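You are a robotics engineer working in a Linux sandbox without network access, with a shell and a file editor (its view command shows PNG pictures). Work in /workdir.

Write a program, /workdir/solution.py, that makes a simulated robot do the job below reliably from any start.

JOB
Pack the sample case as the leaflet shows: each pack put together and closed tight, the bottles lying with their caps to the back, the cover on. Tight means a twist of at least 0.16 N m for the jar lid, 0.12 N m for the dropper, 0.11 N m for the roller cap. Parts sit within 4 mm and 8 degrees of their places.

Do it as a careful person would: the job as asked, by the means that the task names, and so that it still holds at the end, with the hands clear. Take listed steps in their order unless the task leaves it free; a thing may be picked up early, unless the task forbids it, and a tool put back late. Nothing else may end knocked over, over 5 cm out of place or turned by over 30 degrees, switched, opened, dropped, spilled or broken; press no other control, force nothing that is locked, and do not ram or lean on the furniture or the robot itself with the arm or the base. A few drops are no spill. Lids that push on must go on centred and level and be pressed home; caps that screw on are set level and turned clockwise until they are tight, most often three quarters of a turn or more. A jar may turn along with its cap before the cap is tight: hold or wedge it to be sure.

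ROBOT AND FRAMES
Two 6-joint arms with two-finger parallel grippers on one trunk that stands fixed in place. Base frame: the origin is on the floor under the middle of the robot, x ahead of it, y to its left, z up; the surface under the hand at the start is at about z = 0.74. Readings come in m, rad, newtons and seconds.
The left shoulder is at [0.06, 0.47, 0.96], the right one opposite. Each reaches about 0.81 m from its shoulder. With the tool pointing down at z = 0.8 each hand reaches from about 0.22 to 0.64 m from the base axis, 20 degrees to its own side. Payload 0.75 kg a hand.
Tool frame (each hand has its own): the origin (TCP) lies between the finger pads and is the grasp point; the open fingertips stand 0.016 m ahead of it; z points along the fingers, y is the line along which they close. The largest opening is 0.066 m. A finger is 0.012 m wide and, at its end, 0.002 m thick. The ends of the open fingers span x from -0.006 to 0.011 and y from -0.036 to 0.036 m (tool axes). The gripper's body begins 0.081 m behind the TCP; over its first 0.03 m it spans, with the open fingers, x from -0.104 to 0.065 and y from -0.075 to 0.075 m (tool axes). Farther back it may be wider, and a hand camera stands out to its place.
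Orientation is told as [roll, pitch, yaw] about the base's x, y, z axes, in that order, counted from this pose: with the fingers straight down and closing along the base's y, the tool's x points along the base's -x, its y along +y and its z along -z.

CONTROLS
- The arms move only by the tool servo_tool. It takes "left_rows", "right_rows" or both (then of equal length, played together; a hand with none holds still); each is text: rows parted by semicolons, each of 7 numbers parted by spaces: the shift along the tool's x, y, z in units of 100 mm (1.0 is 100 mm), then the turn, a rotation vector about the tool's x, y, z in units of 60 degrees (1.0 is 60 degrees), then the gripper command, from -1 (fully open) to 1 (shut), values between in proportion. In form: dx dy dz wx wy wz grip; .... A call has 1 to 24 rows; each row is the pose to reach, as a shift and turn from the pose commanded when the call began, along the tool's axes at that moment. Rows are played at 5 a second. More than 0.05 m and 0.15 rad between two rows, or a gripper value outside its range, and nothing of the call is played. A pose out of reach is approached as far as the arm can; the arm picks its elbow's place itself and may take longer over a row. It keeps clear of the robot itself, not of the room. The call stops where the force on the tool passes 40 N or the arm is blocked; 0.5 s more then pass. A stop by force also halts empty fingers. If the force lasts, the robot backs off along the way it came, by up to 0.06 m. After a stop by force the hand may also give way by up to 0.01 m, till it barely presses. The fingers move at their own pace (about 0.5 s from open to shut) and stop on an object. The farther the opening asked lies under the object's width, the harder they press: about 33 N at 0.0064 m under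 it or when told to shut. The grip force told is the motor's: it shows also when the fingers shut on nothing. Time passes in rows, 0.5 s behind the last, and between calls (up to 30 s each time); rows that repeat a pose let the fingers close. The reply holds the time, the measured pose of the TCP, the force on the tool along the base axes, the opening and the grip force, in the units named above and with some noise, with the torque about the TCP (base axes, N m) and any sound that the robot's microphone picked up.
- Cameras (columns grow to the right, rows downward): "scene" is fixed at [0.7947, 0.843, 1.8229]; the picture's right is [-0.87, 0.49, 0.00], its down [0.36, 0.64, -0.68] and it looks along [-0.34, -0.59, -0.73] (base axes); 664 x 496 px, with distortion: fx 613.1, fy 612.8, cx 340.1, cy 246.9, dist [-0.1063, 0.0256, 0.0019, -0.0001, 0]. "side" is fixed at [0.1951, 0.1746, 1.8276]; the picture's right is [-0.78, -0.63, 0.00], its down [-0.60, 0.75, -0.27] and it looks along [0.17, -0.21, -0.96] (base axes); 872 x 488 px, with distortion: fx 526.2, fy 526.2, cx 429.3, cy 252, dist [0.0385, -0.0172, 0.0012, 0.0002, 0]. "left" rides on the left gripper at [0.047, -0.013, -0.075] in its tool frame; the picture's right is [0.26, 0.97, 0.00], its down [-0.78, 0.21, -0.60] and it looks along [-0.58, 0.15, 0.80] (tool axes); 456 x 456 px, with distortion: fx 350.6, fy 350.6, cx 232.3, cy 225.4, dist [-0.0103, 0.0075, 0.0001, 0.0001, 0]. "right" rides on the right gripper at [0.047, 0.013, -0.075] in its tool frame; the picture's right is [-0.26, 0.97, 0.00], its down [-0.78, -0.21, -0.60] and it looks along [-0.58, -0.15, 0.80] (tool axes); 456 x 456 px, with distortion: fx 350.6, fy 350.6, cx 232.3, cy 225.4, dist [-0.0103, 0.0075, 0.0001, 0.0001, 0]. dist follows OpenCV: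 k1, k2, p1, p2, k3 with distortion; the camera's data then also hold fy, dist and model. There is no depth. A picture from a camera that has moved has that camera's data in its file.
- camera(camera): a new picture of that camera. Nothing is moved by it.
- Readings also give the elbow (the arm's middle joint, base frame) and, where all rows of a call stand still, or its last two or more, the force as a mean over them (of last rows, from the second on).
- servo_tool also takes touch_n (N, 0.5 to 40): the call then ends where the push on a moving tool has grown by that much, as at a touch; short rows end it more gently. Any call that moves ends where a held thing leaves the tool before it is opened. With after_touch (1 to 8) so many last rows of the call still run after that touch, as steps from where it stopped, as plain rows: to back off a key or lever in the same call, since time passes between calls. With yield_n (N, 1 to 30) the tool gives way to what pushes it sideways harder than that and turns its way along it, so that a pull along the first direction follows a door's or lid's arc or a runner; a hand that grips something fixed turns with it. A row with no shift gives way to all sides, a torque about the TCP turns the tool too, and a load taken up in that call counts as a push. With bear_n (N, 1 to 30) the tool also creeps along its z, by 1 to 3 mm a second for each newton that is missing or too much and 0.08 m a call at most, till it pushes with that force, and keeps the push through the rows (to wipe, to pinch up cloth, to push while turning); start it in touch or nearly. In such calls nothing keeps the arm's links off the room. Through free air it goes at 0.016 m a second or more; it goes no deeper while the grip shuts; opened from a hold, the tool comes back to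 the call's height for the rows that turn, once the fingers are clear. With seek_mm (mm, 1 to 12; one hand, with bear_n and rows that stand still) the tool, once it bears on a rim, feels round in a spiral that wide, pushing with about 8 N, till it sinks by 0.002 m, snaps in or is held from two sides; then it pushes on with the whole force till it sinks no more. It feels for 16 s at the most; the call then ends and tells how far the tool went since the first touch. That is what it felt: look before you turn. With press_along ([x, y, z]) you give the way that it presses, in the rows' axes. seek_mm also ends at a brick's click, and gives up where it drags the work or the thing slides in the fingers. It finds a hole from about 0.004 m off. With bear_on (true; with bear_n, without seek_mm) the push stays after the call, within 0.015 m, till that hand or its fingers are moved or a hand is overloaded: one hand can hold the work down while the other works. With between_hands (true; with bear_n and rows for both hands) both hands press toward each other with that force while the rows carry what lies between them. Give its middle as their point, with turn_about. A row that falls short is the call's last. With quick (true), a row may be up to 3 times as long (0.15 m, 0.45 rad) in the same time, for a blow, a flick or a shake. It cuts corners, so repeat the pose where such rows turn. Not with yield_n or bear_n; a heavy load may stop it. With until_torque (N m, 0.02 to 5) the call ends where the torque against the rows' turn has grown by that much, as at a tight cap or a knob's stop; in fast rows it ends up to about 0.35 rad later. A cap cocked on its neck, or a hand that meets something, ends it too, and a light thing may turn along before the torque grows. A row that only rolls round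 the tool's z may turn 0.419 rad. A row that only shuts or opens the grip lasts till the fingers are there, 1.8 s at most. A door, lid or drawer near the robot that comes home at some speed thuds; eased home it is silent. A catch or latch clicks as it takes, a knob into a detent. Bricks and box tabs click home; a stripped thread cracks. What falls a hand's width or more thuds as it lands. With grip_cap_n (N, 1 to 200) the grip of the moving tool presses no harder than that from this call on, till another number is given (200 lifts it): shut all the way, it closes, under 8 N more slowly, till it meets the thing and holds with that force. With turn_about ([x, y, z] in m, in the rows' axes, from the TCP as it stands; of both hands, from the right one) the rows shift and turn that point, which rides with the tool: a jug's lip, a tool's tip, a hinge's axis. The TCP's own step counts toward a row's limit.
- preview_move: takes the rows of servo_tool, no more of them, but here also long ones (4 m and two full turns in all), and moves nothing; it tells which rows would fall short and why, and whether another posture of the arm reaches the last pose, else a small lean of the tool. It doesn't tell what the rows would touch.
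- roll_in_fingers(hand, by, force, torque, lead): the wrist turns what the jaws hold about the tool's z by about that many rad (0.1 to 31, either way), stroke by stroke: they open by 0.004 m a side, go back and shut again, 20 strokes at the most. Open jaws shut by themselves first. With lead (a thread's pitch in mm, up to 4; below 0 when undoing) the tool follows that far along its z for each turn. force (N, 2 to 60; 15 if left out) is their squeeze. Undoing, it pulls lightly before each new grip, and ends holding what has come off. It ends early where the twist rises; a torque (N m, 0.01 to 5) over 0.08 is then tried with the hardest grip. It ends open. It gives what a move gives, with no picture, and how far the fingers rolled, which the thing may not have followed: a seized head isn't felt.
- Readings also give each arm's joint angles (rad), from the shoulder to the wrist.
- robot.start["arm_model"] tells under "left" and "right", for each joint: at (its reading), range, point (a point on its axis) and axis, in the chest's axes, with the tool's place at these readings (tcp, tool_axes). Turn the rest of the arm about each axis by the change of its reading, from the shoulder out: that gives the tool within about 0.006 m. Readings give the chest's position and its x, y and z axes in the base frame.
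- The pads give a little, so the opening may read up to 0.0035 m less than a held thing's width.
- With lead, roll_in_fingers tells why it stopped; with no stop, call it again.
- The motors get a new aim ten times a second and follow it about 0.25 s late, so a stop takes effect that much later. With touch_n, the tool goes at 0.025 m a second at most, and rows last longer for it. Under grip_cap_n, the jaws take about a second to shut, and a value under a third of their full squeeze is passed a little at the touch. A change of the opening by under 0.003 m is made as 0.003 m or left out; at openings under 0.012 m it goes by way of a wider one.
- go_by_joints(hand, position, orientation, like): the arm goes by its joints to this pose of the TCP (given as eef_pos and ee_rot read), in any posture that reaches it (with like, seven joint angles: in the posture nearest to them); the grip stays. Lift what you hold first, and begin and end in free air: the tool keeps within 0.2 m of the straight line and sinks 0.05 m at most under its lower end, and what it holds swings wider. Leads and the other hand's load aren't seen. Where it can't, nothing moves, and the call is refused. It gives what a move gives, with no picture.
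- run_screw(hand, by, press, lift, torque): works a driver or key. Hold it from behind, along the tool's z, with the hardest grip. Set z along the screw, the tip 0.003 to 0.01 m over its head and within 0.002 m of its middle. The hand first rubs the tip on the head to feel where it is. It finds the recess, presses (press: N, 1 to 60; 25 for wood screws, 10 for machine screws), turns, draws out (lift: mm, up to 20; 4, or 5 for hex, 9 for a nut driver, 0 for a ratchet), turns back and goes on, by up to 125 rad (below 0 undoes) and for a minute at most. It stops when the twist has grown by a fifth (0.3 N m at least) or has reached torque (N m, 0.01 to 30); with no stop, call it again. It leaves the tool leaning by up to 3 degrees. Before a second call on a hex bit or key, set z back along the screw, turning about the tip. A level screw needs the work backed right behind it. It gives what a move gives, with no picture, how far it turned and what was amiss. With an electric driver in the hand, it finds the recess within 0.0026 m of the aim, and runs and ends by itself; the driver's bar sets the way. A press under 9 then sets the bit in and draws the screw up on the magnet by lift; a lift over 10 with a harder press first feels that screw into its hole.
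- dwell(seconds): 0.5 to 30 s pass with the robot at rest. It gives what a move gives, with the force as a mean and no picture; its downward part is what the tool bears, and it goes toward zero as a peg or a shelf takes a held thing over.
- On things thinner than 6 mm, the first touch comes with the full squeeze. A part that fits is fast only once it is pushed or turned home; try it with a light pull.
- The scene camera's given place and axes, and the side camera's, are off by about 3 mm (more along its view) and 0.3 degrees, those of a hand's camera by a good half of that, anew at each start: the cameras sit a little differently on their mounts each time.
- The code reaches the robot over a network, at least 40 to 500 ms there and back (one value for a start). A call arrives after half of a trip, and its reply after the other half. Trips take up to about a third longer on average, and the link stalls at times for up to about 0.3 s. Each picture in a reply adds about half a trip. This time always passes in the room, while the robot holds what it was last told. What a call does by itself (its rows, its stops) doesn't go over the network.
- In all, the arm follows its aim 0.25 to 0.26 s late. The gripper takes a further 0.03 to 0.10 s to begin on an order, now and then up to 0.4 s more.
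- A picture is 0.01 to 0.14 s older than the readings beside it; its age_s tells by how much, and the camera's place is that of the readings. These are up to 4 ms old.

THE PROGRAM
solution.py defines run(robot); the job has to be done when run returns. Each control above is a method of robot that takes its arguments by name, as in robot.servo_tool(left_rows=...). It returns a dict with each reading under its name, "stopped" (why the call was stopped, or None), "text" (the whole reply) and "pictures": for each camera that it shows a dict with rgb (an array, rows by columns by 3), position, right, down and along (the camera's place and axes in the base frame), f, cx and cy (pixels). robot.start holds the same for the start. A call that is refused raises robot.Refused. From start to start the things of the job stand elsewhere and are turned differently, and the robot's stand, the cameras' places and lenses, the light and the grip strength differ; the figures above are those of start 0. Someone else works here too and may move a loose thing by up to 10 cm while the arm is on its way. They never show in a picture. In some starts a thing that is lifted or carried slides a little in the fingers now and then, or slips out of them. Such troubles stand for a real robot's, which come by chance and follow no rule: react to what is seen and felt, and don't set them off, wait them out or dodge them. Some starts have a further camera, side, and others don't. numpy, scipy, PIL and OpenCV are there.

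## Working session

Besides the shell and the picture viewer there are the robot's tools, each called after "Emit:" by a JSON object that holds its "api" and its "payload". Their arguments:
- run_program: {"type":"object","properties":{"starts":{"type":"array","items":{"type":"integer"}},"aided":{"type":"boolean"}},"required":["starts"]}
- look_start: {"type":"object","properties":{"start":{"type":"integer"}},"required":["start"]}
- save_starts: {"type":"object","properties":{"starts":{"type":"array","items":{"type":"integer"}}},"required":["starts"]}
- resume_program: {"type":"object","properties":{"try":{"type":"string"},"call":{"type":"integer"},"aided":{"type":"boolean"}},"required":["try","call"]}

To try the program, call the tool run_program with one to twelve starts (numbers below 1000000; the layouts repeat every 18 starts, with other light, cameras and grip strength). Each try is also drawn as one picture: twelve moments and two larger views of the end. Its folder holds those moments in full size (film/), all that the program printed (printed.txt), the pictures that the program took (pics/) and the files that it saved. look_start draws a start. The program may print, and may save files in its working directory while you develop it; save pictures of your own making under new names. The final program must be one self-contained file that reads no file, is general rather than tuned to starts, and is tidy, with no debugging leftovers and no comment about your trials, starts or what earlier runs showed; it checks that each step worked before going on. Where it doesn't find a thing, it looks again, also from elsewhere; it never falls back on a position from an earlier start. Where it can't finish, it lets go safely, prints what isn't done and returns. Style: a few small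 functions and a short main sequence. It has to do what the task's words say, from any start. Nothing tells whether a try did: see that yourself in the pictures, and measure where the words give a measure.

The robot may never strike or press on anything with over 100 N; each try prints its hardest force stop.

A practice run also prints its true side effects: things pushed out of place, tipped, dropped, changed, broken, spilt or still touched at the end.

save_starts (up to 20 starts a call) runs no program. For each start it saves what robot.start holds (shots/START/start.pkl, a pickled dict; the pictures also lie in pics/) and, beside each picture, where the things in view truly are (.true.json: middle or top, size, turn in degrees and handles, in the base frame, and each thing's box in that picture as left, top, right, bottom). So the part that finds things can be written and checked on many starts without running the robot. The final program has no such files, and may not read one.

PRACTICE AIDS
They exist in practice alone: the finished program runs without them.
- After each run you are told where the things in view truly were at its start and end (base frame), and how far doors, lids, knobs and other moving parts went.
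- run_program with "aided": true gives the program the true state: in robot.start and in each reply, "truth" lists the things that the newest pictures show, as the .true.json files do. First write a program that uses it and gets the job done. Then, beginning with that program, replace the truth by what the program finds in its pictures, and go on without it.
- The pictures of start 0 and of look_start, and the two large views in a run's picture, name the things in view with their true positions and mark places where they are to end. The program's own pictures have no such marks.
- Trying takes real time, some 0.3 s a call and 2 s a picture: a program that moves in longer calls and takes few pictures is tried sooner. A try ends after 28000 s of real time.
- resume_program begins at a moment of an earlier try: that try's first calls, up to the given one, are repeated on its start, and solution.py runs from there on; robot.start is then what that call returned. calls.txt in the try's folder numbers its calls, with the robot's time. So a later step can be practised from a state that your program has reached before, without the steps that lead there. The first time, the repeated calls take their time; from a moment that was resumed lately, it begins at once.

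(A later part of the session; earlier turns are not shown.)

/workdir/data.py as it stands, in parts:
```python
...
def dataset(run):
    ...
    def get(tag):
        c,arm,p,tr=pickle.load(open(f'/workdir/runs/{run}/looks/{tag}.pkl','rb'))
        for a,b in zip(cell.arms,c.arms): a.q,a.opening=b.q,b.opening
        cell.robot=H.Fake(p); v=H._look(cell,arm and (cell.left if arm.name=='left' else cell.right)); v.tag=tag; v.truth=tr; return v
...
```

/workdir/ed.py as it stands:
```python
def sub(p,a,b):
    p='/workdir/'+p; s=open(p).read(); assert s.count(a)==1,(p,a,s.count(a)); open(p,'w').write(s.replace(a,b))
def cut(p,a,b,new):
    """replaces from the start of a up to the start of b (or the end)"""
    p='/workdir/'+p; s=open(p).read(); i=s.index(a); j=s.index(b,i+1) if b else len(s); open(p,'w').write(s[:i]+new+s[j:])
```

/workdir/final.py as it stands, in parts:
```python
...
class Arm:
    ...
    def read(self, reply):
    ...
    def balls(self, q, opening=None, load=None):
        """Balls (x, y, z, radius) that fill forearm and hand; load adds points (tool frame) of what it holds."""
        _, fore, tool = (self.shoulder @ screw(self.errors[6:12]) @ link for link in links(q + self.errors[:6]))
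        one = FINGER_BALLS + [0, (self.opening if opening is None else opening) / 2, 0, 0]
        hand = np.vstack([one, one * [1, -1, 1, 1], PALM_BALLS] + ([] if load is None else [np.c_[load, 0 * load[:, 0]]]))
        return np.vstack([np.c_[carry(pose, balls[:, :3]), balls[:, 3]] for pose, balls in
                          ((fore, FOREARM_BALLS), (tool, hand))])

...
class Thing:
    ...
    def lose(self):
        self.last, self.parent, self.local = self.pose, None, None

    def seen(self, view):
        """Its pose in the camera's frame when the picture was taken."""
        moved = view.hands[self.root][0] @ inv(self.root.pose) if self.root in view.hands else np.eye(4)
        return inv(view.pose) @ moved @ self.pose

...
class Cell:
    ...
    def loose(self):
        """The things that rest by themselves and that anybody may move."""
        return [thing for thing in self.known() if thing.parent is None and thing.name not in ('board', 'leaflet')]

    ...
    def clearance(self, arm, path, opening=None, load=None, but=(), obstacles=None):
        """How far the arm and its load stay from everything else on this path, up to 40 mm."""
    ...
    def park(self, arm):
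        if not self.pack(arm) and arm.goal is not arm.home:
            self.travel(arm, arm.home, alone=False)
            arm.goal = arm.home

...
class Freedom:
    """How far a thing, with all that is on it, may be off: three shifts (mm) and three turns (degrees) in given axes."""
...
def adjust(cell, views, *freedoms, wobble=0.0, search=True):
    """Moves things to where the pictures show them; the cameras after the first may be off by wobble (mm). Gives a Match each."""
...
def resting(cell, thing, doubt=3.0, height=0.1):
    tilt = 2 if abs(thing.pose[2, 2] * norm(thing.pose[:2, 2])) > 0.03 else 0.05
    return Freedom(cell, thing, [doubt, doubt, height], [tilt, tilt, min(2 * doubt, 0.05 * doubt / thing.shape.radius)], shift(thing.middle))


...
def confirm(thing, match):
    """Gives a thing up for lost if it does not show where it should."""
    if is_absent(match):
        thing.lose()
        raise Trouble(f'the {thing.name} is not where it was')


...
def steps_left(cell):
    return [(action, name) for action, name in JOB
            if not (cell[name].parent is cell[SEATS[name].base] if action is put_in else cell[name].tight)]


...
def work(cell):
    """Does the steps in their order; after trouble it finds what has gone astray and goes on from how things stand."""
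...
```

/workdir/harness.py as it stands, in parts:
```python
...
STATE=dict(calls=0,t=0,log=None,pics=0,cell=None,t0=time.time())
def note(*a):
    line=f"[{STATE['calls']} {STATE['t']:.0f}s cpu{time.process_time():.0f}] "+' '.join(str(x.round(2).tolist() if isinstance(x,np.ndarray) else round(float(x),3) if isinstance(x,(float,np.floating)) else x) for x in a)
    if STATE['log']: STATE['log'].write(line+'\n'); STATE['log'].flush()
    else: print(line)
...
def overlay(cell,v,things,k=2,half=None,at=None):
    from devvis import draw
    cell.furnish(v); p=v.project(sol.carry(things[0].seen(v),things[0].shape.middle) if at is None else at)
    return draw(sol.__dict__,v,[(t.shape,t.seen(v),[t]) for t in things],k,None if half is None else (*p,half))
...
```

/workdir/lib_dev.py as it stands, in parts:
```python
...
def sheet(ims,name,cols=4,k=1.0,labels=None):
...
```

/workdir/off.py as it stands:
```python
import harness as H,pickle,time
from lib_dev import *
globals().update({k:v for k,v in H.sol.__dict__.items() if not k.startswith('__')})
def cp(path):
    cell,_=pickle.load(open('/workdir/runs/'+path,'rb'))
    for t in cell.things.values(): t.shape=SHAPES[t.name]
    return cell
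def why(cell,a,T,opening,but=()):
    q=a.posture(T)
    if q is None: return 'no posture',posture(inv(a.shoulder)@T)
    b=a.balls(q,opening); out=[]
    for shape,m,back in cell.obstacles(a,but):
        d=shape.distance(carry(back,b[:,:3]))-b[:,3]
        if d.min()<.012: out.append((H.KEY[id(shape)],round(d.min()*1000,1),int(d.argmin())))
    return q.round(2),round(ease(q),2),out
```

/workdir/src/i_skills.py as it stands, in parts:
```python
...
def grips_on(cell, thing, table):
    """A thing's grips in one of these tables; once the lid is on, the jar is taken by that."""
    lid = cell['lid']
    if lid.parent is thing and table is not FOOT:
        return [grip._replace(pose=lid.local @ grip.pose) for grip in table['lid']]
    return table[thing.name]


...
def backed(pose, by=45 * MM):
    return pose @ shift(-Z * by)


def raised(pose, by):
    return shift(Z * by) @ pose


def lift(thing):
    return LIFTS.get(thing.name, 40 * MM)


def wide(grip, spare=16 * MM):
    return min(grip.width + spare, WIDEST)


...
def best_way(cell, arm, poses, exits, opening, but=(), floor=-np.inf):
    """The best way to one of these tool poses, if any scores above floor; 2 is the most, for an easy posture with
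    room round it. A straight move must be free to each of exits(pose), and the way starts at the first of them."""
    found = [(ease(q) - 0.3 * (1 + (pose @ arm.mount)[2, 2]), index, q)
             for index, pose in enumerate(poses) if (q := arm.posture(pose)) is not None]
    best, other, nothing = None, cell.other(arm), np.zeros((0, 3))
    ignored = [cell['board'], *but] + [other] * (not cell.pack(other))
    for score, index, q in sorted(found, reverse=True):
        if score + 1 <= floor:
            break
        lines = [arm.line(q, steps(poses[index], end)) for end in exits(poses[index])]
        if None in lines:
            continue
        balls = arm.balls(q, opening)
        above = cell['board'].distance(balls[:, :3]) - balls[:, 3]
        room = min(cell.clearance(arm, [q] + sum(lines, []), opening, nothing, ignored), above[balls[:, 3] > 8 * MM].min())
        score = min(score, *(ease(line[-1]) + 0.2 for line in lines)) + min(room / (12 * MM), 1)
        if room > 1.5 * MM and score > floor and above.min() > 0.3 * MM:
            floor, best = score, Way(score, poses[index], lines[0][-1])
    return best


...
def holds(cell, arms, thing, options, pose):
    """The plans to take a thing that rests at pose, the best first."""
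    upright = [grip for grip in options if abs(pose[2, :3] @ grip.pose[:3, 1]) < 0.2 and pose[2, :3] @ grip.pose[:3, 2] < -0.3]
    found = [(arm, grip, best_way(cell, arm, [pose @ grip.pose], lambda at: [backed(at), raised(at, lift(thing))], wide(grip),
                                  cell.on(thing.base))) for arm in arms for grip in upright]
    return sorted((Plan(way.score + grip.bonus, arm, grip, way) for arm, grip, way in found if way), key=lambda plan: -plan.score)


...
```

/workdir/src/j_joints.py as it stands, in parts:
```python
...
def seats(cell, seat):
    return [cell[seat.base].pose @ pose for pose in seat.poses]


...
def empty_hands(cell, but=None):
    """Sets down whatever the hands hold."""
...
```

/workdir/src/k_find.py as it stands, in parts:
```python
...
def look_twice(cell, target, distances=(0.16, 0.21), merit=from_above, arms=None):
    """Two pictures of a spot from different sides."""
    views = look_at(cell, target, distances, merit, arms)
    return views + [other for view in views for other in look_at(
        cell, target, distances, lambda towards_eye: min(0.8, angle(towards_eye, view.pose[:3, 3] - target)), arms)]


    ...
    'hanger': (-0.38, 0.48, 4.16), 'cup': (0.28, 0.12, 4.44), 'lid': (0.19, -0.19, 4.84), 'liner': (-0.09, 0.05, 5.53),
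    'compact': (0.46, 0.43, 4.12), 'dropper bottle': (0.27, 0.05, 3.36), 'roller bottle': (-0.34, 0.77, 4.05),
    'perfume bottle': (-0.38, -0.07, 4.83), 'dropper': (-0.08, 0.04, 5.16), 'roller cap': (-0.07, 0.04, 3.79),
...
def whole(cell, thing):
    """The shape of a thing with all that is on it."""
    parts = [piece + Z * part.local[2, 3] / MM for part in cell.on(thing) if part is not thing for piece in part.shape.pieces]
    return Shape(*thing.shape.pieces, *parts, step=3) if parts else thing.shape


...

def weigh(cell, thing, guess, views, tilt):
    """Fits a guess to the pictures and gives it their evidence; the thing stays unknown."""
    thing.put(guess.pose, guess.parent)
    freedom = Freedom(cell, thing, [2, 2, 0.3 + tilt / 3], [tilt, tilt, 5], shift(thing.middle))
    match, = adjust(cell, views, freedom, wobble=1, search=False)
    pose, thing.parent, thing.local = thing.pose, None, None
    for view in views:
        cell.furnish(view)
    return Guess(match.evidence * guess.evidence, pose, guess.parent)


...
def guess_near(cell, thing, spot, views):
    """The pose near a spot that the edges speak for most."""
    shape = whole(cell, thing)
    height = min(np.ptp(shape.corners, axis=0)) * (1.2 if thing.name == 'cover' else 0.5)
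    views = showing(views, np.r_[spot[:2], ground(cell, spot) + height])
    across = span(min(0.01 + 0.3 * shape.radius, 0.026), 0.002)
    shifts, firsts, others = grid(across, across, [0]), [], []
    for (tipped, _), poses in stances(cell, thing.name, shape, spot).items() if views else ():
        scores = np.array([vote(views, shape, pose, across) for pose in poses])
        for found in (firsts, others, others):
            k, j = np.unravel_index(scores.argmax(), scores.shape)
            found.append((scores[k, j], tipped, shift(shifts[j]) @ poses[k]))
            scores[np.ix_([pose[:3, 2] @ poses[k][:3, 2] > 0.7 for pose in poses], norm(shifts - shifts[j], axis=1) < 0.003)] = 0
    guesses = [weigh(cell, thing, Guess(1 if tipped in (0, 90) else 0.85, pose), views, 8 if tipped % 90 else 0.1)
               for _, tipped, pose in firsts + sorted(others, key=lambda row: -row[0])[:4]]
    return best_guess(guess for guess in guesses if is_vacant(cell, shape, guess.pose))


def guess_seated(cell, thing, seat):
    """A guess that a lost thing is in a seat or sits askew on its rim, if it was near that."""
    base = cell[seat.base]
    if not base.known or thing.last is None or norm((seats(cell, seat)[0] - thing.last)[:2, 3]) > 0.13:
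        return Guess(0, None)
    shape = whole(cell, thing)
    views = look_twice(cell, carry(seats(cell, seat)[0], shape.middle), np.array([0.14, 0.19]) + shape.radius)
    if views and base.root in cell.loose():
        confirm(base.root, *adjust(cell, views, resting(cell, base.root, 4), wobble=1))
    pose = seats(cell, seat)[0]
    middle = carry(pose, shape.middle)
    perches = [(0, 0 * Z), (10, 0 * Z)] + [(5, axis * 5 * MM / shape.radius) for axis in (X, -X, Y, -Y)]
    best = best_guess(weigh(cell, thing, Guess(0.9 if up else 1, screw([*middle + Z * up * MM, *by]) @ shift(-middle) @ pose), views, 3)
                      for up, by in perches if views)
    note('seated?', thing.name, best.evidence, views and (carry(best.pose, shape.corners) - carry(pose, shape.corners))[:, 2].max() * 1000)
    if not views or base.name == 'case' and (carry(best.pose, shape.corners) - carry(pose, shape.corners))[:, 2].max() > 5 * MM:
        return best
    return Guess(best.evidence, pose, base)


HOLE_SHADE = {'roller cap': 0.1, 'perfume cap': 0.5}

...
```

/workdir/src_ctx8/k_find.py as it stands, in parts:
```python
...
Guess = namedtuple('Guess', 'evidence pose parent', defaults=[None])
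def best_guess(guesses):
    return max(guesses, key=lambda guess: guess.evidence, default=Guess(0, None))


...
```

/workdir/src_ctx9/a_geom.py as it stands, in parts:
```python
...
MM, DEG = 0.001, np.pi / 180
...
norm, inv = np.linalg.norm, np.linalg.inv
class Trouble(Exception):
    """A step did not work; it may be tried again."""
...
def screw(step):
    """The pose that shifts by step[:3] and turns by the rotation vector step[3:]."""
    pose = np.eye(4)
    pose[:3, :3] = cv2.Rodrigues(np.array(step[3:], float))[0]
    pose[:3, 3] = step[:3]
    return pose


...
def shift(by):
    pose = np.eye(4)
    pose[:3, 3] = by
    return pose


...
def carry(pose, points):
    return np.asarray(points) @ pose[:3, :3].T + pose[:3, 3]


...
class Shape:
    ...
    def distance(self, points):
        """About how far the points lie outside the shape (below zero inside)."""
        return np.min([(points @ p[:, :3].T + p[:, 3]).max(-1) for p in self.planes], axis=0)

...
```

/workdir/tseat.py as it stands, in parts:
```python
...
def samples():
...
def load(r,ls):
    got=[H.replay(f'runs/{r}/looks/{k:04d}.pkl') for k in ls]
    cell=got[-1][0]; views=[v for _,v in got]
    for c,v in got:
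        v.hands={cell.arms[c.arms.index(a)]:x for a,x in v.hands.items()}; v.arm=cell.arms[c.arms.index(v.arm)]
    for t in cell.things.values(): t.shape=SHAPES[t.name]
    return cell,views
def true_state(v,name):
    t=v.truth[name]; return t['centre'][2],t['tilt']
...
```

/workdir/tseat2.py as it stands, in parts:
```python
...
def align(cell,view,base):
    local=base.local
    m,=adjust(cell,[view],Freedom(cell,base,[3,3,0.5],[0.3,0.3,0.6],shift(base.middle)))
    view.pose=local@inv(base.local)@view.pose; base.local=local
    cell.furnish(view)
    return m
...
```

```bash
cd /workdir; cp -r src src_ctx10; python3 - <<'EOF'
from ed import *
p='src/k_find.py'
sub(p,'''def weigh(cell, thing, guess, views, tilt):
    """Fits a guess to the pictures and gives it their evidence; the thing stays unknown."""
    thing.put(guess.pose, guess.parent)
    freedom = Freedom(cell, thing, [2, 2, 0.3 + tilt / 3], [tilt, tilt, 5], shift(thing.middle))
    match, = adjust(cell, views, freedom, wobble=1, search=False)
''','''def weigh(cell, thing, guess, views, shifts, turns, aligned=False):
    """Fits a guess to the pictures and gives it their evidence; the thing stays unknown."""
    thing.put(guess.pose, guess.parent)
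    match, = adjust(cell, views, Freedom(cell, thing, shifts, turns, shift(thing.middle)), wobble=1 - aligned, search=aligned)
''')
sub(p,'''    guesses = [weigh(cell, thing, Guess(1 if tipped in (0, 90) else 0.85, pose), views, 8 if tipped % 90 else 0.1)
               for _, tipped, pose in firsts + sorted(others, key=lambda row: -row[0])[:4]]
''','''    guesses = [weigh(cell, thing, Guess(1 if tipped in (0, 90) else 0.85, pose), views, [2, 2, 0.3 + tilt / 3], [tilt, tilt, 5])
               for _, tipped, pose in firsts + sorted(others, key=lambda row: -row[0])[:4] for tilt in [8 if tipped % 90 else 0.1]]
''')
s=open(p).read()
a=s.index('def guess_seated('); b=s.index('HOLE_SHADE =')
s=s[:a]+'''def align(cell, view, case):
    """Shifts a view so that it shows the case exactly where that is taken to be."""
    local = case.local
    adjust(cell, [view], Freedom(cell, case, [3, 3, 0.5], [0.3, 0.3, 0.6], shift(case.middle)))
    view.pose, case.local = local @ inv(case.local) @ view.pose, local


def perches(shape, pose, depth):
    """The poses in which a shape that has missed its pocket by a little rests with one end on the rim."""
    middle = carry(pose, shape.middle)
    return [screw([*middle + way * 6 * MM + Z * 0.46 * depth, *np.cross(way, Z) * steep * depth / length]) @ shift(-middle) @ pose
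            for way in (X, -X, Y, -Y) for steep in (0.9, 1.7) if (length := np.ptp(carry(pose, shape.corners) @ way)) > 0.035]


def look_at_seat(cell, thing, seat):
    base, shape = cell[seat.base], whole(cell, thing)
    views = look_twice(cell, carry(seats(cell, seat)[0], shape.middle), np.array([0.14, 0.19]) + shape.radius)
    if not views:
        raise Trouble(f'found no way to look at the seat of the {thing.name}')
    if base.root in cell.loose():
        confirm(base.root, *adjust(cell, views, resting(cell, base.root, 4), wobble=1))
    return views


def guess_in_case(cell, thing, seat):
    """Looks till it is clear whether a thing lies in its place in the case or is perched on the rim."""
    case, shape, views = cell['case'], whole(cell, thing), []
    slack, turns = np.array([1, 1, 0.2]), np.array([0.45, 0.45, 1]) * MM / shape.radius / DEG
    for _ in range(3):
        views += look_at_seat(cell, thing, seat)
        for view in views:
            align(cell, view, case)
        pose = seats(cell, seat)[0]
        seated = weigh(cell, thing, Guess(1, pose, case), views, slack, turns, True)
        perched = best_guess(weigh(cell, thing, Guess(0.85, perch), views, 1.6 * slack, 1.6 * turns, True)
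                             for perch in perches(shape, pose, min(seat.entry, 20 * MM)))
        note('seated?', thing.name, seated.evidence, perched.evidence)
        best = best_guess([seated._replace(pose=pose), perched])
        if best.evidence < 1.5 or best.evidence > CERTAIN and abs(seated.evidence - perched.evidence) > 0.8:
            break
    return best


def guess_seated(cell, thing, seat):
    """A guess that a lost thing is in a seat, if it was near that."""
    base = cell[seat.base]
    if not base.known or thing.last is None or norm((seats(cell, seat)[0] - thing.last)[:2, 3]) > 0.13:
        return Guess(0, None)
    if base.name == 'case':
        return guess_in_case(cell, thing, seat)
    views, pose = look_at_seat(cell, thing, seat), seats(cell, seat)[0]
    best = best_guess(weigh(cell, thing, Guess(1 - 20 * abs(up), raised(pose, up)), views, [2, 2, 1.3], [3, 3, 5])
                      for up in np.array([-4, 0, 4, 8]) * MM)
    note('seated?', thing.name, best.evidence)
    return Guess(best.evidence, pose, base)


'''+s[b:]
open(p,'w').write(s)
p='src/i_skills.py'
sub(p,'''        above = cell['board'].distance(balls[:, :3]) - balls[:, 3]
        room = min(cell.clearance(arm, [q] + sum(lines, []), opening, nothing, ignored), above[balls[:, 3] > 8 * MM].min())
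''','''        above, aloft = (cell[name].distance(balls[:, :3]) - balls[:, 3] for name in ('board', 'case'))
        room = min(cell.clearance(arm, [q] + sum(lines, []), opening, nothing, ignored),
                   np.minimum(above, aloft)[balls[:, 3] > 8 * MM].min())
''')
sub(p,'''    found = [(arm, grip, best_way(cell, arm, [pose @ grip.pose], lambda at: [backed(at), raised(at, lift(thing))], wide(grip),
                                  cell.on(thing.base))) for arm in arms for grip in upright]
''','''    but = cell.on(thing.base) + [cell['case']] * bool(cell['case'].distance(carry(pose, thing.shape.middle) - Z * 15 * MM) < 0)
    found = [(arm, grip, best_way(cell, arm, [pose @ grip.pose], lambda at: [backed(at), raised(at, lift(thing))], wide(grip), but))
             for arm in arms for grip in upright]
''')
EOF
sed -n 95,154p src/a_geom.py; cat dry.py | head -60; cat expbase.py
```

```text
def lathe(*profile):
    return np.vstack([ring(radius, z) for radius, z in profile])


def block(length, width, foot, top, x=0, y=0):
    return np.vstack([rectangle(length, width, z, x, y) for z in (foot, top)])


def hull_edges(hull):
    """Each edge of a convex hull as (start, end, normal of one face, normal of the other)."""
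    normals = hull.equations[:, :3]
    return [(*hull.points[np.delete(corners, k)], normals[i], normals[j])
            for i, corners in enumerate(hull.simplices) for k, j in enumerate(hull.neighbors[i])
            if j > i and normals[i] @ normals[j] < 0.9999]


class Shape:
    """Convex pieces plus outlines drawn on them, with points along every edge that a camera may see."""

    def __init__(self, *pieces, marks=(), step=2.0, clear=False, cut=-np.inf):
        hulls = [ConvexHull(np.asarray(piece) * MM) for piece in pieces]
        self.planes = [np.unique(hull.equations.round(7), axis=0) for hull in hulls]
        self.corners = np.vstack([hull.points[hull.vertices] for hull in hulls])
        self.middle = (self.corners.min(0) + self.corners.max(0)) / 2
        self.radius = norm(self.corners - self.middle, axis=1).max()
        self.pieces, self.clear = pieces, clear
        self.round = self.distance(carry(turn(Z * 0.3), self.corners)).max() < 0.3 * MM
        edges = [edge for hull in hulls for edge in hull_edges(hull)]
        edges += [(a * MM, b * MM, Z, -Z) for mark in marks for a, b in zip(mark, np.roll(mark, 1, 0))]
        samples = []
        for a, b, one, other in edges:
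            count = max(1, round(norm(b - a) / (step * MM)))
            samples += [(a + (b - a) * (k + 0.5) / count, b - a, one, other) for k in range(count)]
        samples = np.array([row for row in samples if row[0][2] > cut * MM])
        self.points, self.tangents, self.faces = samples[:, 0], unit(samples[:, 1]), samples[:, 2:]
        self.sharp = (self.faces[:, 0] * self.faces[:, 1]).sum(1) < 0.45
        self.skin = self.points[np.unique((self.points / (self.radius / 4)).round(), axis=0, return_index=True)[1]]

    def distance(self, points):
        """About how far the points lie outside the shape (below zero inside)."""
        return np.min([(points @ p[:, :3].T + p[:, 3]).max(-1) for p in self.planes], axis=0)

    def hides(self, points, eye, margin):
        """Which points cannot be seen from eye, with the shape grown by margin."""
        hidden = np.zeros(len(points), bool)
        for planes in self.planes:
            start = points @ planes[:, :3].T + planes[:, 3] - margin
            rate = (eye - points) @ planes[:, :3].T + 1e-12
            cross = -start / rate
            enter = np.where(rate < 0, cross, 0).max(1, initial=0)
            hidden |= enter < np.where(rate > 0, cross, 1).min(1, initial=1)
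        return hidden

    def outline(self, eye, creases=True):
        """Points and tangents of the silhouettes and creases that show from eye."""
        front = np.einsum('nkj,nj->nk', self.faces, eye - self.points) > 0
        shown = np.flatnonzero((front[:, 0] != front[:, 1]) | (creases & self.sharp & front[:, 0]))
        shown = shown if self.clear else shown[~self.hides(self.points[shown], eye, -0.2 * MM)]
        return self.points[shown], self.tangents[shown]
"""dev: runs the planning of the whole job with a perfect make-believe robot"""
from off import *
S=H.sol
class Rob:
    Refused=KeyError
    def __init__(s,n): s.start=start(n)
def call(cell,control,**k): H.STATE['calls']+=1; cell.heard+='snap'; return {'stopped':None}
def play(arm,path,**o):
    arm.goal=arm.q=path[-1]; H.STATE['calls']+=1+len(path)//24; H.STATE['t']+=len(path)/5+1; arm.cell.heard+='snap'
    if arm.grip>arm.opening-.002 or not arm.holding: arm.opening=arm.grip; arm.holding=False
S.Arm.play=play; S.Cell.call=call
def look(cell,arm=None): H.STATE['calls']+=2; H.STATE['pics']+=1
S.Cell.look=look; S.adjust=lambda cell,views,*f,**k:[Match(.7,100)]*len(f); H.show=lambda *a,**k:None
S.review=S.watch=S.check_seat=lambda *a:None
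def close_on(arm,thing,grip):
    S.creep_to(arm,thing.pose@grip.pose,arm.aim[:3,2]); arm.grip=0; arm.opening=grip.width; arm.holding=True; return True
S.close_on=close_on
def twist_tight(arm,giver,axis,twist): arm.follow(S.turning(arm.aim,axis,3)); return True
S.twist_tight=twist_tight
def layout(n,flip=0):
    cell=Cell(Rob(n)); T={H.NAMES.get(k,k):v for k,v in truth(n).items()}
    for name in cell.things:
        if name=='leaflet': continue
        if name not in T: print('  not in truth',name); continue
        t=dict(T[name])
        if name=='perfume bottle' and t['tilt']<45: t['yaw']+=90
        if name in('perfume bottle','dropper bottle','perfume cap') and t['tilt']>45: t['yaw']-=90
        if n==12 and name=='perfume bottle': t['yaw']=0
        elif flip and t['tilt']>45: t['yaw']+=180
        cell[name].put(H.true_pose(t,name))
    cell['dropper'].put(cell['hanger'].pose@HANGING,cell['hanger'])
    f=[f for f in glob.glob('/workdir/runs/03[89]_start*/leaflet.npy') if int(f.split('start')[1].split('/')[0])%18==n]
    cell['leaflet'].put(np.load(f[0]))
    for a in cell.arms: a.q=a.goal=a.home
    return cell
if __name__=='__main__':
    import sys,io
    verbose='-v' in sys.argv
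    for n in [int(a) for a in sys.argv[1:] if a.isdigit()]:
        for flip in (0,1) if '-f' in sys.argv else (0,):
            log=io.StringIO(); H.STATE.update(log=None if verbose else log,calls=0,t=0,pics=0); cell=layout(n,flip); t0=time.time(); res='OK'
            try: S.work(cell)
            except Trouble as e: res=f'FAIL {steps_left(cell)[0][1]}: {e}'
            L=log.getvalue().splitlines()
            print(n,flip,res,'calls',H.STATE['calls'],'cpu',round(time.time()-t0),'reloc',[' '.join(l.split('relocate ')[1].split('[')[0].split()) for l in L if 'relocate' in l],'low',[' '.join(l.split('grasp ')[1].split('[')[0].split()) for l in L if 'grasp' in l and float(l.rsplit('[',1)[0].split()[-1])<1.0],'meet',sum('meeting' in l for l in L),list(dict.fromkeys(l.split('TROUBLE')[1] for l in L if 'TROUBLE' in l)),flush=True)
_init=Cell.__init__
def _new(s,robot): _init(s,robot); H.STATE['cell']=s
Cell.__init__=_new
def resume(robot,path):
    cell=H.restore(robot,path); H.STATE['cell']=cell
    try: work(cell)
    except Trouble as t: note('GAVE UP',t); empty_hands(cell)
    for a in cell.arms: cell.park(a)
    note('END left:',[(a.__name__,n) for a,n in steps_left(cell)])
def truth(robot,*names):
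    robot.camera(camera='scene')
    for n in names:
        t=robot.truth[n]; note('  TRUE',n,(np.array(t['centre'])*1000).round(),t['yaw'],t['tilt'],'' if t['call']==H.STATE['calls'] else 'OLD')
def snap(robot,cam,tag):
    cv2.imwrite(f's_{tag}.jpg',(255*(robot.camera(camera=cam)['pictures'][cam]['rgb'][...,::-1]/255)**.75).astype(np.uint8))
```

```bash
cd /workdir; cat > tseat6.py <<'EOF'
from tseat import *
H.STATE['quiet']=1
import sys
S=samples()
for s in S[int(sys.argv[1])::2]:
    if s[2]=='sides': continue
    cell,views=load(s[0],s[3]); thing=cell[s[1]]; seat=SEATS[s[1]]
    if thing.known: thing.lose()
    if thing.last is None: thing.last=seats(cell,seat)[0]
    feed=[views]
    def lt(*a,**k):
        if not feed: raise StopIteration
        return feed.pop()
    H.sol.look_twice=lt; t0=time.time(); log=[]; H.sol.note=lambda *a:log.append([round(float(x),1) for x in a[2:]])
    try: g=H.sol.guess_seated(cell,thing,seat); r='seated' if g.parent else 'PERCHED'
    except StopIteration: r='more'
    z,t=true_state(views[-1],s[1])
    print(s[1][:4],'PERCH' if .7795<z<.79 else 'in   ',r,log,round(time.time()-t0,1),s[0])
EOF
(python3 tseat6.py 0 > /tmp/o1.txt & python3 tseat6.py 1 > /tmp/o2.txt; wait); cat /tmp/o1.txt /tmp/o2.txt | sort; tail -3 runs/046_start9/calls.txt
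```

```text
comp PERCH PERCHED [[0.3, 8.6]] 1.1 045_start11
comp PERCH PERCHED [[1.7, 7.1]] 1.0 045_start11
comp PERCH PERCHED [[2.2, 6.6]] 1.0 046_start9
comp PERCH PERCHED [[3.7, 7.5]] 1.1 046_start9
comp in    seated [[11.6, 6.3]] 1.1 044_start5
comp in    seated [[8.7, 6.4]] 1.0 044_start11
cove in    seated [[5.8, 3.5]] 1.3 044_start11
cove in    seated [[8.8, 4.1]] 1.4 044_start5
drop PERCH PERCHED [[0.4, 1.2]] 0.6 046_start9
drop PERCH more [[0.1, 2.2]] 0.6 046_start9
drop in    more [[0.3, 2.6]] 0.7 045_start11
drop in    more [[1.2, 1.9]] 0.7 045_start11
drop in    more [[3.3, 0.9]] 0.7 044_start3
drop in    seated [[4.6, 0.8]] 0.7 044_start11
drop in    seated [[4.6, 1.3]] 0.7 044_start9
drop in    seated [[5.8, 2.1]] 0.7 044_start5
jar in    more [[5.5, 4.8]] 0.5 044_start3
jar in    seated [[10.2, 2.7]] 0.7 044_start5
jar in    seated [[6.9, 3.3]] 0.6 044_start9
jar in    seated [[8.0, 4.4]] 0.6 044_start11
jar in    seated [[8.1, 2.2]] 0.6 044_start9
jar in    seated [[9.0, 3.2]] 0.7 044_start11
jar in    seated [[9.6, 4.3]] 0.6 044_start5
jar in    seated [[9.7, 3.1]] 0.7 044_start3
perf PERCH PERCHED [[0.6, 7.2]] 1.1 045_start11
perf PERCH PERCHED [[0.9, 3.6]] 1.0 046_start9
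perf PERCH PERCHED [[1.3, 6.5]] 1.1 046_start9
perf PERCH PERCHED [[1.9, 5.1]] 1.3 045_start11
perf in    seated [[5.9, 2.4]] 1.2 044_start11
perf in    seated [[6.9, 3.2]] 1.2 044_start5
roll PERCH more [[0.6, 3.2]] 0.8 045_start11
roll PERCH more [[1.6, 2.3]] 0.8 045_start11
roll in    more [[2.5, 2.4]] 0.9 044_start5
roll in    more [[2.9, 2.4]] 0.8 046_start9
roll in    more [[3.1, 1.7]] 0.9 044_start11
roll in    more [[3.1, 1.8]] 0.8 046_start9
roll in    more [[3.3, 3.1]] 0.9 044_start3
roll in    more [[4.4, 3.6]] 0.9 044_start3
roll in    seated [[3.7, 2.4]] 0.8 044_start9
1243 2195.2 s camera
1244 2200.8 s servo_tool
1245 2204.2 s servo_tool
```

```bash
cd /workdir; python3 - <<'EOF'
from ed import *
p='src/k_find.py'
sub(p,"np.array([1, 1, 0.2]), np.array([0.45, 0.45, 1])","np.array([1.2, 1.2, 0.2]), np.array([0.5, 0.5, 1.2])")
sub(p,"1.6 * slack, 1.6 * turns","1.35 * slack, 1.35 * turns")
EOF
(python3 tseat6.py 0 > /tmp/o1.txt & python3 tseat6.py 1 > /tmp/o2.txt; wait); cat /tmp/o1.txt /tmp/o2.txt | sort | grep -v "^comp\|^perf"
```

```text
cove in    seated [[5.8, 3.4]] 1.3 044_start11
cove in    seated [[8.6, 4.1]] 1.4 044_start5
drop PERCH PERCHED [[0.8, 1.2]] 0.7 046_start9
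drop PERCH more [[1.6, 2.2]] 0.7 046_start9
drop in    seated [[3.6, 1.7]] 0.8 045_start11
drop in    seated [[4.4, 2.6]] 0.7 045_start11
drop in    seated [[4.5, 0.9]] 0.7 044_start3
drop in    seated [[4.7, 0.9]] 0.7 044_start11
drop in    seated [[4.8, 1.2]] 0.7 044_start9
drop in    seated [[5.9, 2.1]] 0.7 044_start5
jar in    seated [[10.5, 1.9]] 1.2 044_start5
jar in    seated [[7.0, 4.7]] 0.5 044_start3
jar in    seated [[7.3, 3.3]] 0.6 044_start9
jar in    seated [[8.0, 4.4]] 0.6 044_start11
jar in    seated [[8.2, 2.3]] 1.3 044_start9
jar in    seated [[8.9, 3.4]] 1.3 044_start11
jar in    seated [[9.6, 4.3]] 0.6 044_start5
jar in    seated [[9.7, 3.4]] 1.2 044_start3
roll PERCH more [[0.8, 3.0]] 1.0 045_start11
roll PERCH more [[2.2, 2.2]] 0.8 045_start11
roll in    more [[3.1, 3.0]] 0.9 044_start3
roll in    more [[3.2, 1.9]] 0.9 046_start9
roll in    more [[3.4, 1.7]] 1.0 044_start11
roll in    seated [[3.6, 2.4]] 0.8 046_start9
roll in    seated [[3.7, 2.3]] 0.9 044_start5
roll in    seated [[3.7, 2.4]] 0.9 044_start9
roll in    seated [[4.5, 3.5]] 0.8 044_start3
```

```bash
cd /workdir; python3 - <<'EOF'
from ed import *
p='src/k_find.py'
sub(p,'''    return [screw([*middle + way * 6 * MM + Z * 0.46 * depth, *np.cross(way, Z) * steep * depth / length]) @ shift(-middle) @ pose
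            for way in (X, -X, Y, -Y) for steep in (0.9, 1.7) if (length := np.ptp(carry(pose, shape.corners) @ way)) > 0.035]
''','''    return [screw([*middle + way * 6 * MM + Z * (depth - fall / 2), *np.cross(way, Z) * fall / length]) @ shift(-middle) @ pose
            for way in (X, -X, Y, -Y) for fall in (depth, 1.7 * depth) if (length := np.ptp(carry(pose, shape.corners) @ way)) > 0.035]
''')
sub(p,"min(seat.entry, 20 * MM)","min(0.95 * seat.entry, 20 * MM)")
EOF
(python3 tseat6.py 0 > /tmp/o1.txt & python3 tseat6.py 1 > /tmp/o2.txt; wait); cat /tmp/o1.txt /tmp/o2.txt | sort | cut -c1-50
cat > exp.py <<'EOF'
def go(robot):
    import pickle,os
    run,tag=open('/workdir/which.txt').read().split()
    cell,arm,p,truth=pickle.load(open(f'/workdir/runs/{run}/looks/{tag}.pkl','rb')); cell.robot=robot; cell.heard=''; H.STATE['cell']=cell; H.STATE['calls']=int(tag)
    for t in cell.things.values(): t.shape=SHAPES[t.name]
    for a in cell.arms: a.read(robot.start)
    cell['compact'].put(seats(cell,SEATS['compact'])[0],cell['case'])
    for n in ('dropper bottle','roller bottle','perfume bottle','compact'): cell[n].lose()
    try: work(cell)
    except Trouble as t: note('GAVE UP',t); empty_hands(cell)
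    for a in cell.arms: cell.park(a)
    note('END left:',[(a.__name__,n) for a,n in steps_left(cell)])
EOF
echo 046_start9 1243 > which.txt; cat loader.py; tail -4 runs/045_start11/calls.txt
```

```text
comp PERCH PERCHED [[2.3, 6.9]] 1.0 045_start11
comp PERCH PERCHED [[3.8, 5.2]] 1.2 046_start9
comp PERCH PERCHED [[4.2, 6.7]] 1.2 046_start9
comp PERCH PERCHED [[6.1, 8.4]] 1.2 045_start11
comp in    seated [[11.7, 6.2]] 1.3 044_start5
comp in    seated [[8.7, 6.2]] 1.0 044_start11
cove in    seated [[5.8, 2.9]] 1.4 044_start11
cove in    seated [[8.6, 3.6]] 1.6 044_start5
drop PERCH more [[0.8, 2.4]] 0.7 046_start9
drop PERCH more [[1.6, 3.0]] 0.7 046_start9
drop in    seated [[3.6, 1.9]] 0.7 045_start11
drop in    seated [[4.4, 2.4]] 0.7 045_start11
drop in    seated [[4.5, 0.9]] 0.8 044_start3
drop in    seated [[4.7, 1.1]] 0.7 044_start11
drop in    seated [[4.8, 1.4]] 0.8 044_start9
drop in    seated [[5.9, 2.1]] 0.8 044_start5
jar in    seated [[10.5, 2.2]] 1.3 044_start5
jar in    seated [[7.0, 4.6]] 0.6 044_start3
jar in    seated [[7.3, 3.6]] 0.7 044_start9
jar in    seated [[8.0, 4.9]] 0.6 044_start11
jar in    seated [[8.2, 3.1]] 1.3 044_start9
jar in    seated [[8.9, 3.3]] 1.3 044_start11
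jar in    seated [[9.6, 5.6]] 0.6 044_start5
jar in    seated [[9.7, 3.3]] 1.5 044_start3
perf PERCH PERCHED [[1.5, 6.4]] 1.2 046_start9
perf PERCH PERCHED [[1.8, 3.9]] 1.2 046_start9
perf PERCH PERCHED [[3.2, 4.9]] 1.4 045_start11
perf PERCH PERCHED [[3.3, 6.7]] 1.2 045_start11
perf in    seated [[6.0, 2.5]] 1.2 044_start11
perf in    seated [[7.1, 2.8]] 1.4 044_start5
roll PERCH more [[0.8, 3.1]] 0.9 045_start11
roll PERCH more [[2.2, 2.4]] 0.9 045_start11
roll in    more [[3.1, 3.1]] 1.1 044_start3
roll in    more [[3.2, 1.9]] 0.9 046_start9
roll in    more [[3.4, 2.2]] 0.9 044_start11
roll in    more [[3.6, 3.0]] 0.8 046_start9
roll in    seated [[3.7, 2.4]] 1.0 044_start5
roll in    seated [[3.7, 2.5]] 0.9 044_start9
roll in    seated [[4.5, 3.3]] 1.0 044_start3
import sys; sys.path.insert(0,'/workdir')
import harness
def run(robot):
    g=dict(harness.sol.__dict__,H=harness); [exec(compile(open(f'/workdir/{f}.py').read(),f'/workdir/{f}.py','exec'),g) for f in ('expbase','exp')]
    try: g['go'](harness.begin(robot))
    except Exception:
        import traceback; harness.crash()
1238 2065.8 s servo_tool
1239 2066.9 s dwell
1240 2066.9 s camera
1241 2071.6 s servo_tool
```

Emit:
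{"api": "resume_program", "payload": {"try": "046_start9", "call": 1243, "aided": true}}

```text
start 9: the program ran to its end; ended at 2464 s after 133 calls; force stops 0; side effects: none; picture: runs/047_start9/film.png
truly, at the start (base frame, m): cream jar middle [0.297, 0.413, 0.766], turned -32.0 degrees; inner cup middle [0.513, 0.192, 0.764], turned 48.0 degrees; jar liner middle [0.289, 0.138, 0.754], turned -60.0 degrees; dropper bottle middle [0.392, -0.149, 0.788], turned 37.0 degrees; roller bottle middle [0.264, -0.253, 0.781], turned 116.0 degrees; perfume bottle middle [0.311, -0.074, 0.791], turned 41.0 degrees; powder compact middle [0.287, -0.409, 0.759], turned -12.0 degrees; case cover middle [0.455, 0.382, 0.787], turned 88.0 degrees; jar lid middle [0.297, 0.037, 0.758], turned 128.0 degrees; dropper middle [0.487, -0.18, 0.809], turned -90.0 degrees; roller insert middle [0.516, -0.368, 0.757], turned 38.0 degrees; roller cap middle [0.344, -0.417, 0.76], turned 4.0 degrees; perfume cap middle [0.453, -0.401, 0.763], turned 29.0 degrees; dropper hanger middle [0.487, -0.18, 0.782], turned -90.0 degrees; kitting board middle [0.402, 0.02, 0.745], turned -90.0 degrees; sample case middle [0.447, 0.02, 0.763], turned -90.0 degrees
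truly, at the end (base frame, m): cream jar middle [0.479, 0.102, 0.778], turned -47.0 degrees; inner cup middle [0.479, 0.103, 0.781], turned -99.0 degrees; dropper bottle middle [0.428, 0.034, 0.783], turned -85.0 degrees; roller bottle middle [0.437, -0.011, 0.777], turned -90.0 degrees; perfume bottle middle [0.444, -0.066, 0.782], turned -88.0 degrees; powder compact middle [0.407, 0.099, 0.78], turned -178.0 degrees; case cover middle [0.455, 0.382, 0.787], turned 88.0 degrees; jar lid middle [0.479, 0.102, 0.793], turned 127.0 degrees; dropper middle [0.447, 0.036, 0.779], turned 110.0 degrees; roller cap middle [0.471, -0.011, 0.777], turned 0.0 degrees; perfume cap middle [0.477, -0.065, 0.782], turned 92.0 degrees; dropper hanger middle [0.487, -0.18, 0.782], turned -90.0 degrees
```

```bash
cd /workdir; grep -v adjust runs/047_start9/log.txt | cut -c1-220 | head -70
```

```text
[1249 2204s cpu2] seated? dropper bottle 2.365 3.024
[1255 2213s cpu4] seated? dropper bottle 2.613 3.897
[1263 2232s cpu5] seated? roller bottle 3.122 2.79
[1269 2241s cpu6] seated? roller bottle 3.156 3.141
[1276 2255s cpu8] seated? roller bottle 4.372 3.445
[1282 2265s cpu9] seated? perfume bottle 2.787 3.057
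[1288 2277s cpu11] seated? perfume bottle 4.271 3.903
[1294 2288s cpu15] seated? perfume bottle 3.72 3.393
[1302 2309s cpu16] seated? compact 2.857 6.102
[1302 2309s cpu16] == put_in_dropper_bottle
[1311 2329s cpu17] relocate dropper bottle 0.3 None
[1311 2329s cpu18] relocate dropper bottle 0.3 None
[1311 2329s cpu18] relocate compact 0.3 None
[1311 2329s cpu18] TROUBLE found no way to take the dropper bottle
[1313 2332s cpu18] == put_in_dropper_bottle
[1321 2351s cpu19] relocate dropper bottle 0.3 None
[1321 2351s cpu19] relocate dropper bottle 0.3 None
[1321 2351s cpu19] relocate compact 0.3 None
[1321 2351s cpu19] TROUBLE found no way to take the dropper bottle
[1323 2354s cpu19] == put_in_dropper_bottle
[1331 2373s cpu20] relocate dropper bottle 0.3 None
[1331 2373s cpu21] relocate dropper bottle 0.3 None
[1331 2373s cpu21] relocate compact 0.3 None
[1331 2373s cpu21] TROUBLE found no way to take the dropper bottle
[1333 2376s cpu21] == put_in_dropper_bottle
[1341 2391s cpu22] relocate dropper bottle 0.3 None
[1341 2391s cpu22] relocate dropper bottle 0.3 None
[1341 2391s cpu23] relocate compact 0.3 None
[1341 2391s cpu23] TROUBLE found no way to take the dropper bottle
[1343 2394s cpu23] == put_in_dropper_bottle
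[1351 2412s cpu23] relocate dropper bottle 0.3 None
[1351 2412s cpu24] relocate dropper bottle 0.3 None
[1351 2412s cpu24] relocate compact 0.3 None
[1351 2412s cpu24] TROUBLE found no way to take the dropper bottle
[1353 2415s cpu24] == put_in_dropper_bottle
[1361 2430s cpu25] relocate dropper bottle 0.3 None
[1361 2430s cpu25] relocate dropper bottle 0.3 None
[1361 2430s cpu26] relocate compact 0.3 None
[1361 2430s cpu26] TROUBLE found no way to take the dropper bottle
[1363 2433s cpu26] == put_in_dropper_bottle
[1372 2453s cpu26] relocate dropper bottle 0.3 None
[1372 2453s cpu27] relocate dropper bottle 0.3 None
[1372 2453s cpu27] relocate compact 0.3 None
[1372 2453s cpu27] TROUBLE found no way to take the dropper bottle
[1374 2456s cpu27] GAVE UP found no way to take the dropper bottle
[1376 2464s cpu27] END left: [('put_in', 'dropper bottle'), ('put_in', 'compact'), ('put_in', 'cover')]
```

```bash
cd /workdir; cat > t34.py <<'EOF'
from tseat import *
H.STATE['quiet']=1
cell=cp('047_start9/cp_1302_put_in_dropper_bottle.pkl'); th=cell['dropper bottle']
print((inv(cell['case'].pose)@th.pose).round(3))
pose=th.pose
print(cell['case'].distance(carry(pose, th.shape.middle) - Z * 15 * MM))
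ops=grips_on(cell,th,CARRYING)
up=[g for g in ops if abs(pose[2,:3]@g.pose[:3,1])<0.2 and pose[2,:3]@g.pose[:3,2]<-0.3]
print(len(up))
for g in up[:14]:
    print([why(cell,a,pose@g.pose,wide(g),cell.on(th)+[cell['case']]) for a in cell.arms])
looks=[int(os.path.basename(p)[:-4]) for p in sorted(glob.glob('runs/047_start9/looks/*'))]
ls=[k for k in looks if 1276<k<=1294]
cell,views=load('047_start9',ls); thing=cell['perfume bottle']; seat=SEATS[thing.name]; case=cell['case']
for v in views: align(cell,v,case)
shape=whole(cell,thing); slack,turns=np.array([1.2, 1.2, 0.2]), np.array([0.5, 0.5, 1.2])* MM / shape.radius / DEG
pose=seats(cell,seat)[0]
G=[weigh(cell, thing, Guess(1, pose, case), views, slack, turns, True)]+[weigh(cell, thing, Guess(1, perch), views, 1.35 * slack, 1.35 * turns, True) for perch in perches(shape, pose, .95*seat.entry)]
print([round(g.evidence,1) for g in G])
ims=[]
for g in (G[0],best_guess(G[1:])):
    thing.put(g.pose)
    ims+=[H.overlay(cell,v,cell.on(thing)+[case],1.5,120,at=carry(thing.seen(v),shape.middle)) for v in views[:4]]
sheet(ims,'a',4,1)
EOF
python3 t34.py | sed 's/np.float64//g; s/array//g' | cut -c1-330
```

```text
[[-0.197 -0.025  0.98  -0.055]
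 [-0.006  1.     0.025  0.016]
 [-0.98  -0.001 -0.197  0.041]
 [ 0.     0.     0.     1.   ]]
-0.007242439163827472
18
[('no posture', ([-0.81363009,  1.1854399 , -1.09240377, -0.14531672,  1.61079049, -0.8280172 ])), ('no posture', None)]
[(([-0.81,  1.15, -1.01, -0.17,  1.58,  2.27]), (0.18), [('roller bottle', (8.3), 17), ('compact', (7.2), 54), ('UNKNOWN', (-33.0), 37)]), ('no posture', None)]
[('no posture', None), ('no posture', None)]
[('no posture', None), ('no posture', None)]
[(([-0.87,  0.95, -0.64,  0.03,  1.22, -0.96]), (0.68), [('roller bottle', (8.3), 45), ('compact', (7.4), 26), ('UNKNOWN', (-32.5), 9)]), ('no posture', None)]
[(([-0.88,  0.94, -0.6 ,  0.03,  1.21,  2.17]), (0.72), [('roller bottle', (8.3), 14), ('compact', (7.3), 52), ('UNKNOWN', (-32.4), 34)]), ('no posture', None)]
[('no posture', None), ('no posture', None)]
[('no posture', None), ('no posture', None)]
[(([-0.95,  0.84, -0.39,  0.31,  0.97, -1.2 ]), (0.93), [('roller bottle', (7.8), 45), ('compact', (6.9), 26), ('UNKNOWN', (-33.4), 9)]), (([ 1.04,  1.08, -0.86, -0.31,  1.16,  1.08]), (0.34), [('roller bottle', (7.8), 45), ('compact', (6.9), 26), ('UNKNOWN', (-33.4), 9)])]
[(([-0.96,  0.84, -0.36,  0.32,  0.96,  1.93]), (0.95), [('roller bottle', (7.7), 14), ('compact', (6.7), 52), ('UNKNOWN', (-33.2), 34)]), (([ 1.05,  1.06, -0.82, -0.32,  1.14, -2.05]), (0.38), [('roller bottle', (7.7), 14), ('compact', (6.7), 52), ('UNKNOWN', (-33.2), 34)])]
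[('no posture', None), ('no posture', None)]
[('no posture', None), ('no posture', None)]
[(([-1.01,  0.81, -0.27,  0.56,  0.86, -1.43]), (0.97), [('roller bottle', (7.3), 48), ('compact', (6.4), 26), ('UNKNOWN', (-33.7), 9)]), (([ 1.09,  1.01, -0.66, -0.53,  1.  ,  1.26]), (0.51), [('roller bottle', (7.3), 48), ('compact', (6.4), 26), ('UNKNOWN', (-33.7), 9)])]
[(([-1.02,  0.81, -0.25,  0.57,  0.86,  1.69]), (0.97), [('roller bottle', (6.9), 18), ('compact', (6.1), 52), ('UNKNOWN', (-33.4), 34)]), (([ 1.1 ,  1.  , -0.64, -0.53,  0.99, -1.86]), (0.53), [('roller bottle', (6.9), 18), ('compact', (6.1), 52), ('UNKNOWN', (-33.4), 34)])]
[(3.8), (2.9), (2.5), (3.1), (1.8), (5.4), (2.3), (3.4), (2.2)]
```

View /workdir/view/a.png

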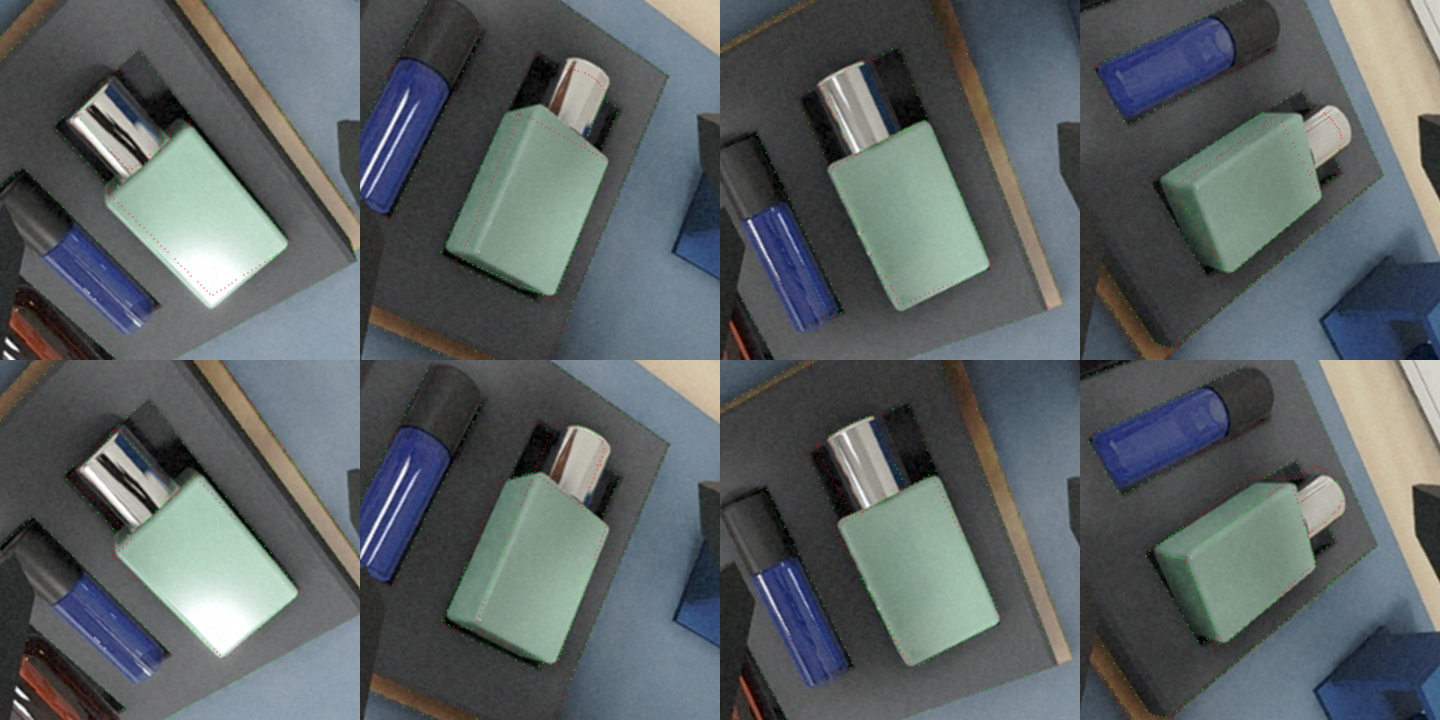

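```bash
cd /workdir; python3 - <<'EOF'
from ed import *
p='src/k_find.py'
s=open(p).read()
a=s.index("    middle = carry(pose, shape.middle)\n    return [screw("); b=s.index("def look_at_seat")
s=s[:a]+'''    corners = carry(pose, shape.corners)
    under = np.r_[carry(pose, shape.middle)[:2], corners[:, 2].min()]
    return [screw([*under + way * 5.5 * MM + Z * (depth - fall / 2), *np.cross(way, Z) * fall / length]) @ shift(-under) @ pose
            for way in (X, -X, Y, -Y) for fall in (depth, 1.7 * depth) if (length := np.ptp(corners @ way)) > 0.035]


'''+s[b:]
open(p,'w').write(s)
sub('exp.py',"cell.heard='';","cell.heard=''; cell.room=[];")
EOF
(python3 tseat6.py 0 > /tmp/o1.txt & python3 tseat6.py 1 > /tmp/o2.txt; wait); cat /tmp/o1.txt /tmp/o2.txt | sort | cut -c1-34 | tr '\n' '|'; python3 t34.py | tail -1 | sed 's/np.float64//g'
```

```text
comp PERCH PERCHED [[2.3, 7.0]] 1.|comp PERCH PERCHED [[3.8, 7.2]] 1.|comp PERCH PERCHED [[4.2, 6.1]] 1.|comp PERCH PERCHED [[6.1, 8.7]] 1.|comp in    seated [[11.7, 6.4]] 1.|comp in    seated [[8.7, 6.4]] 1.2|cove in    seated [[5.8, 3.0]] 1.7|cove in    seated [[8.6, 3.6]] 1.7|drop PERCH more [[0.8, 2.6]] 0.9 0|drop PERCH more [[1.6, 3.1]] 0.9 0|drop in    seated [[3.6, 1.9]] 0.9|drop in    seated [[4.4, 2.3]] 0.9|drop in    seated [[4.5, 1.7]] 0.8|drop in    seated [[4.7, 1.2]] 0.9|drop in    seated [[4.8, 1.8]] 0.9|drop in    seated [[5.9, 2.0]] 0.8|jar in    seated [[10.5, 2.8]] 1.4|jar in    seated [[7.0, 4.9]] 0.7 |jar in    seated [[7.3, 4.1]] 0.7 |jar in    seated [[8.0, 4.8]] 0.8 |jar in    seated [[8.2, 2.9]] 1.4 |jar in    seated [[8.9, 3.9]] 1.5 |jar in    seated [[9.6, 4.9]] 0.7 |jar in    seated [[9.7, 3.9]] 1.4 |perf PERCH PERCHED [[1.5, 7.0]] 1.|perf PERCH PERCHED [[1.8, 4.6]] 1.|perf PERCH PERCHED [[3.2, 4.6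]] 1.|perf PERCH PERCHED [[3.3, 7.0]] 1.|perf in    seated [[6.0, 2.3]] 1.4|perf in    seated [[7.1, 2.8]] 1.4|roll PERCH more [[0.8, 3.3]] 1.1 0|roll PERCH more [[2.2, 2.9]] 1.1 0|roll in    more [[3.1, 3.0]] 1.0 0|roll in    more [[3.2, 2.0]] 1.1 0|roll in    more [[3.4, 2.1]] 1.1 0|roll in    more [[3.6, 3.0]] 1.1 0|roll in    more [[3.7, 3.1]] 1.1 0|roll in    seated [[3.7, 2.5]] 1.1|roll in    seated [[4.5, 3.6]] 1.1|[(3.8), (3.5), (2.5), (2.8), (1.8), (12.7), (2.2), (4.7), (-0.6)]
```

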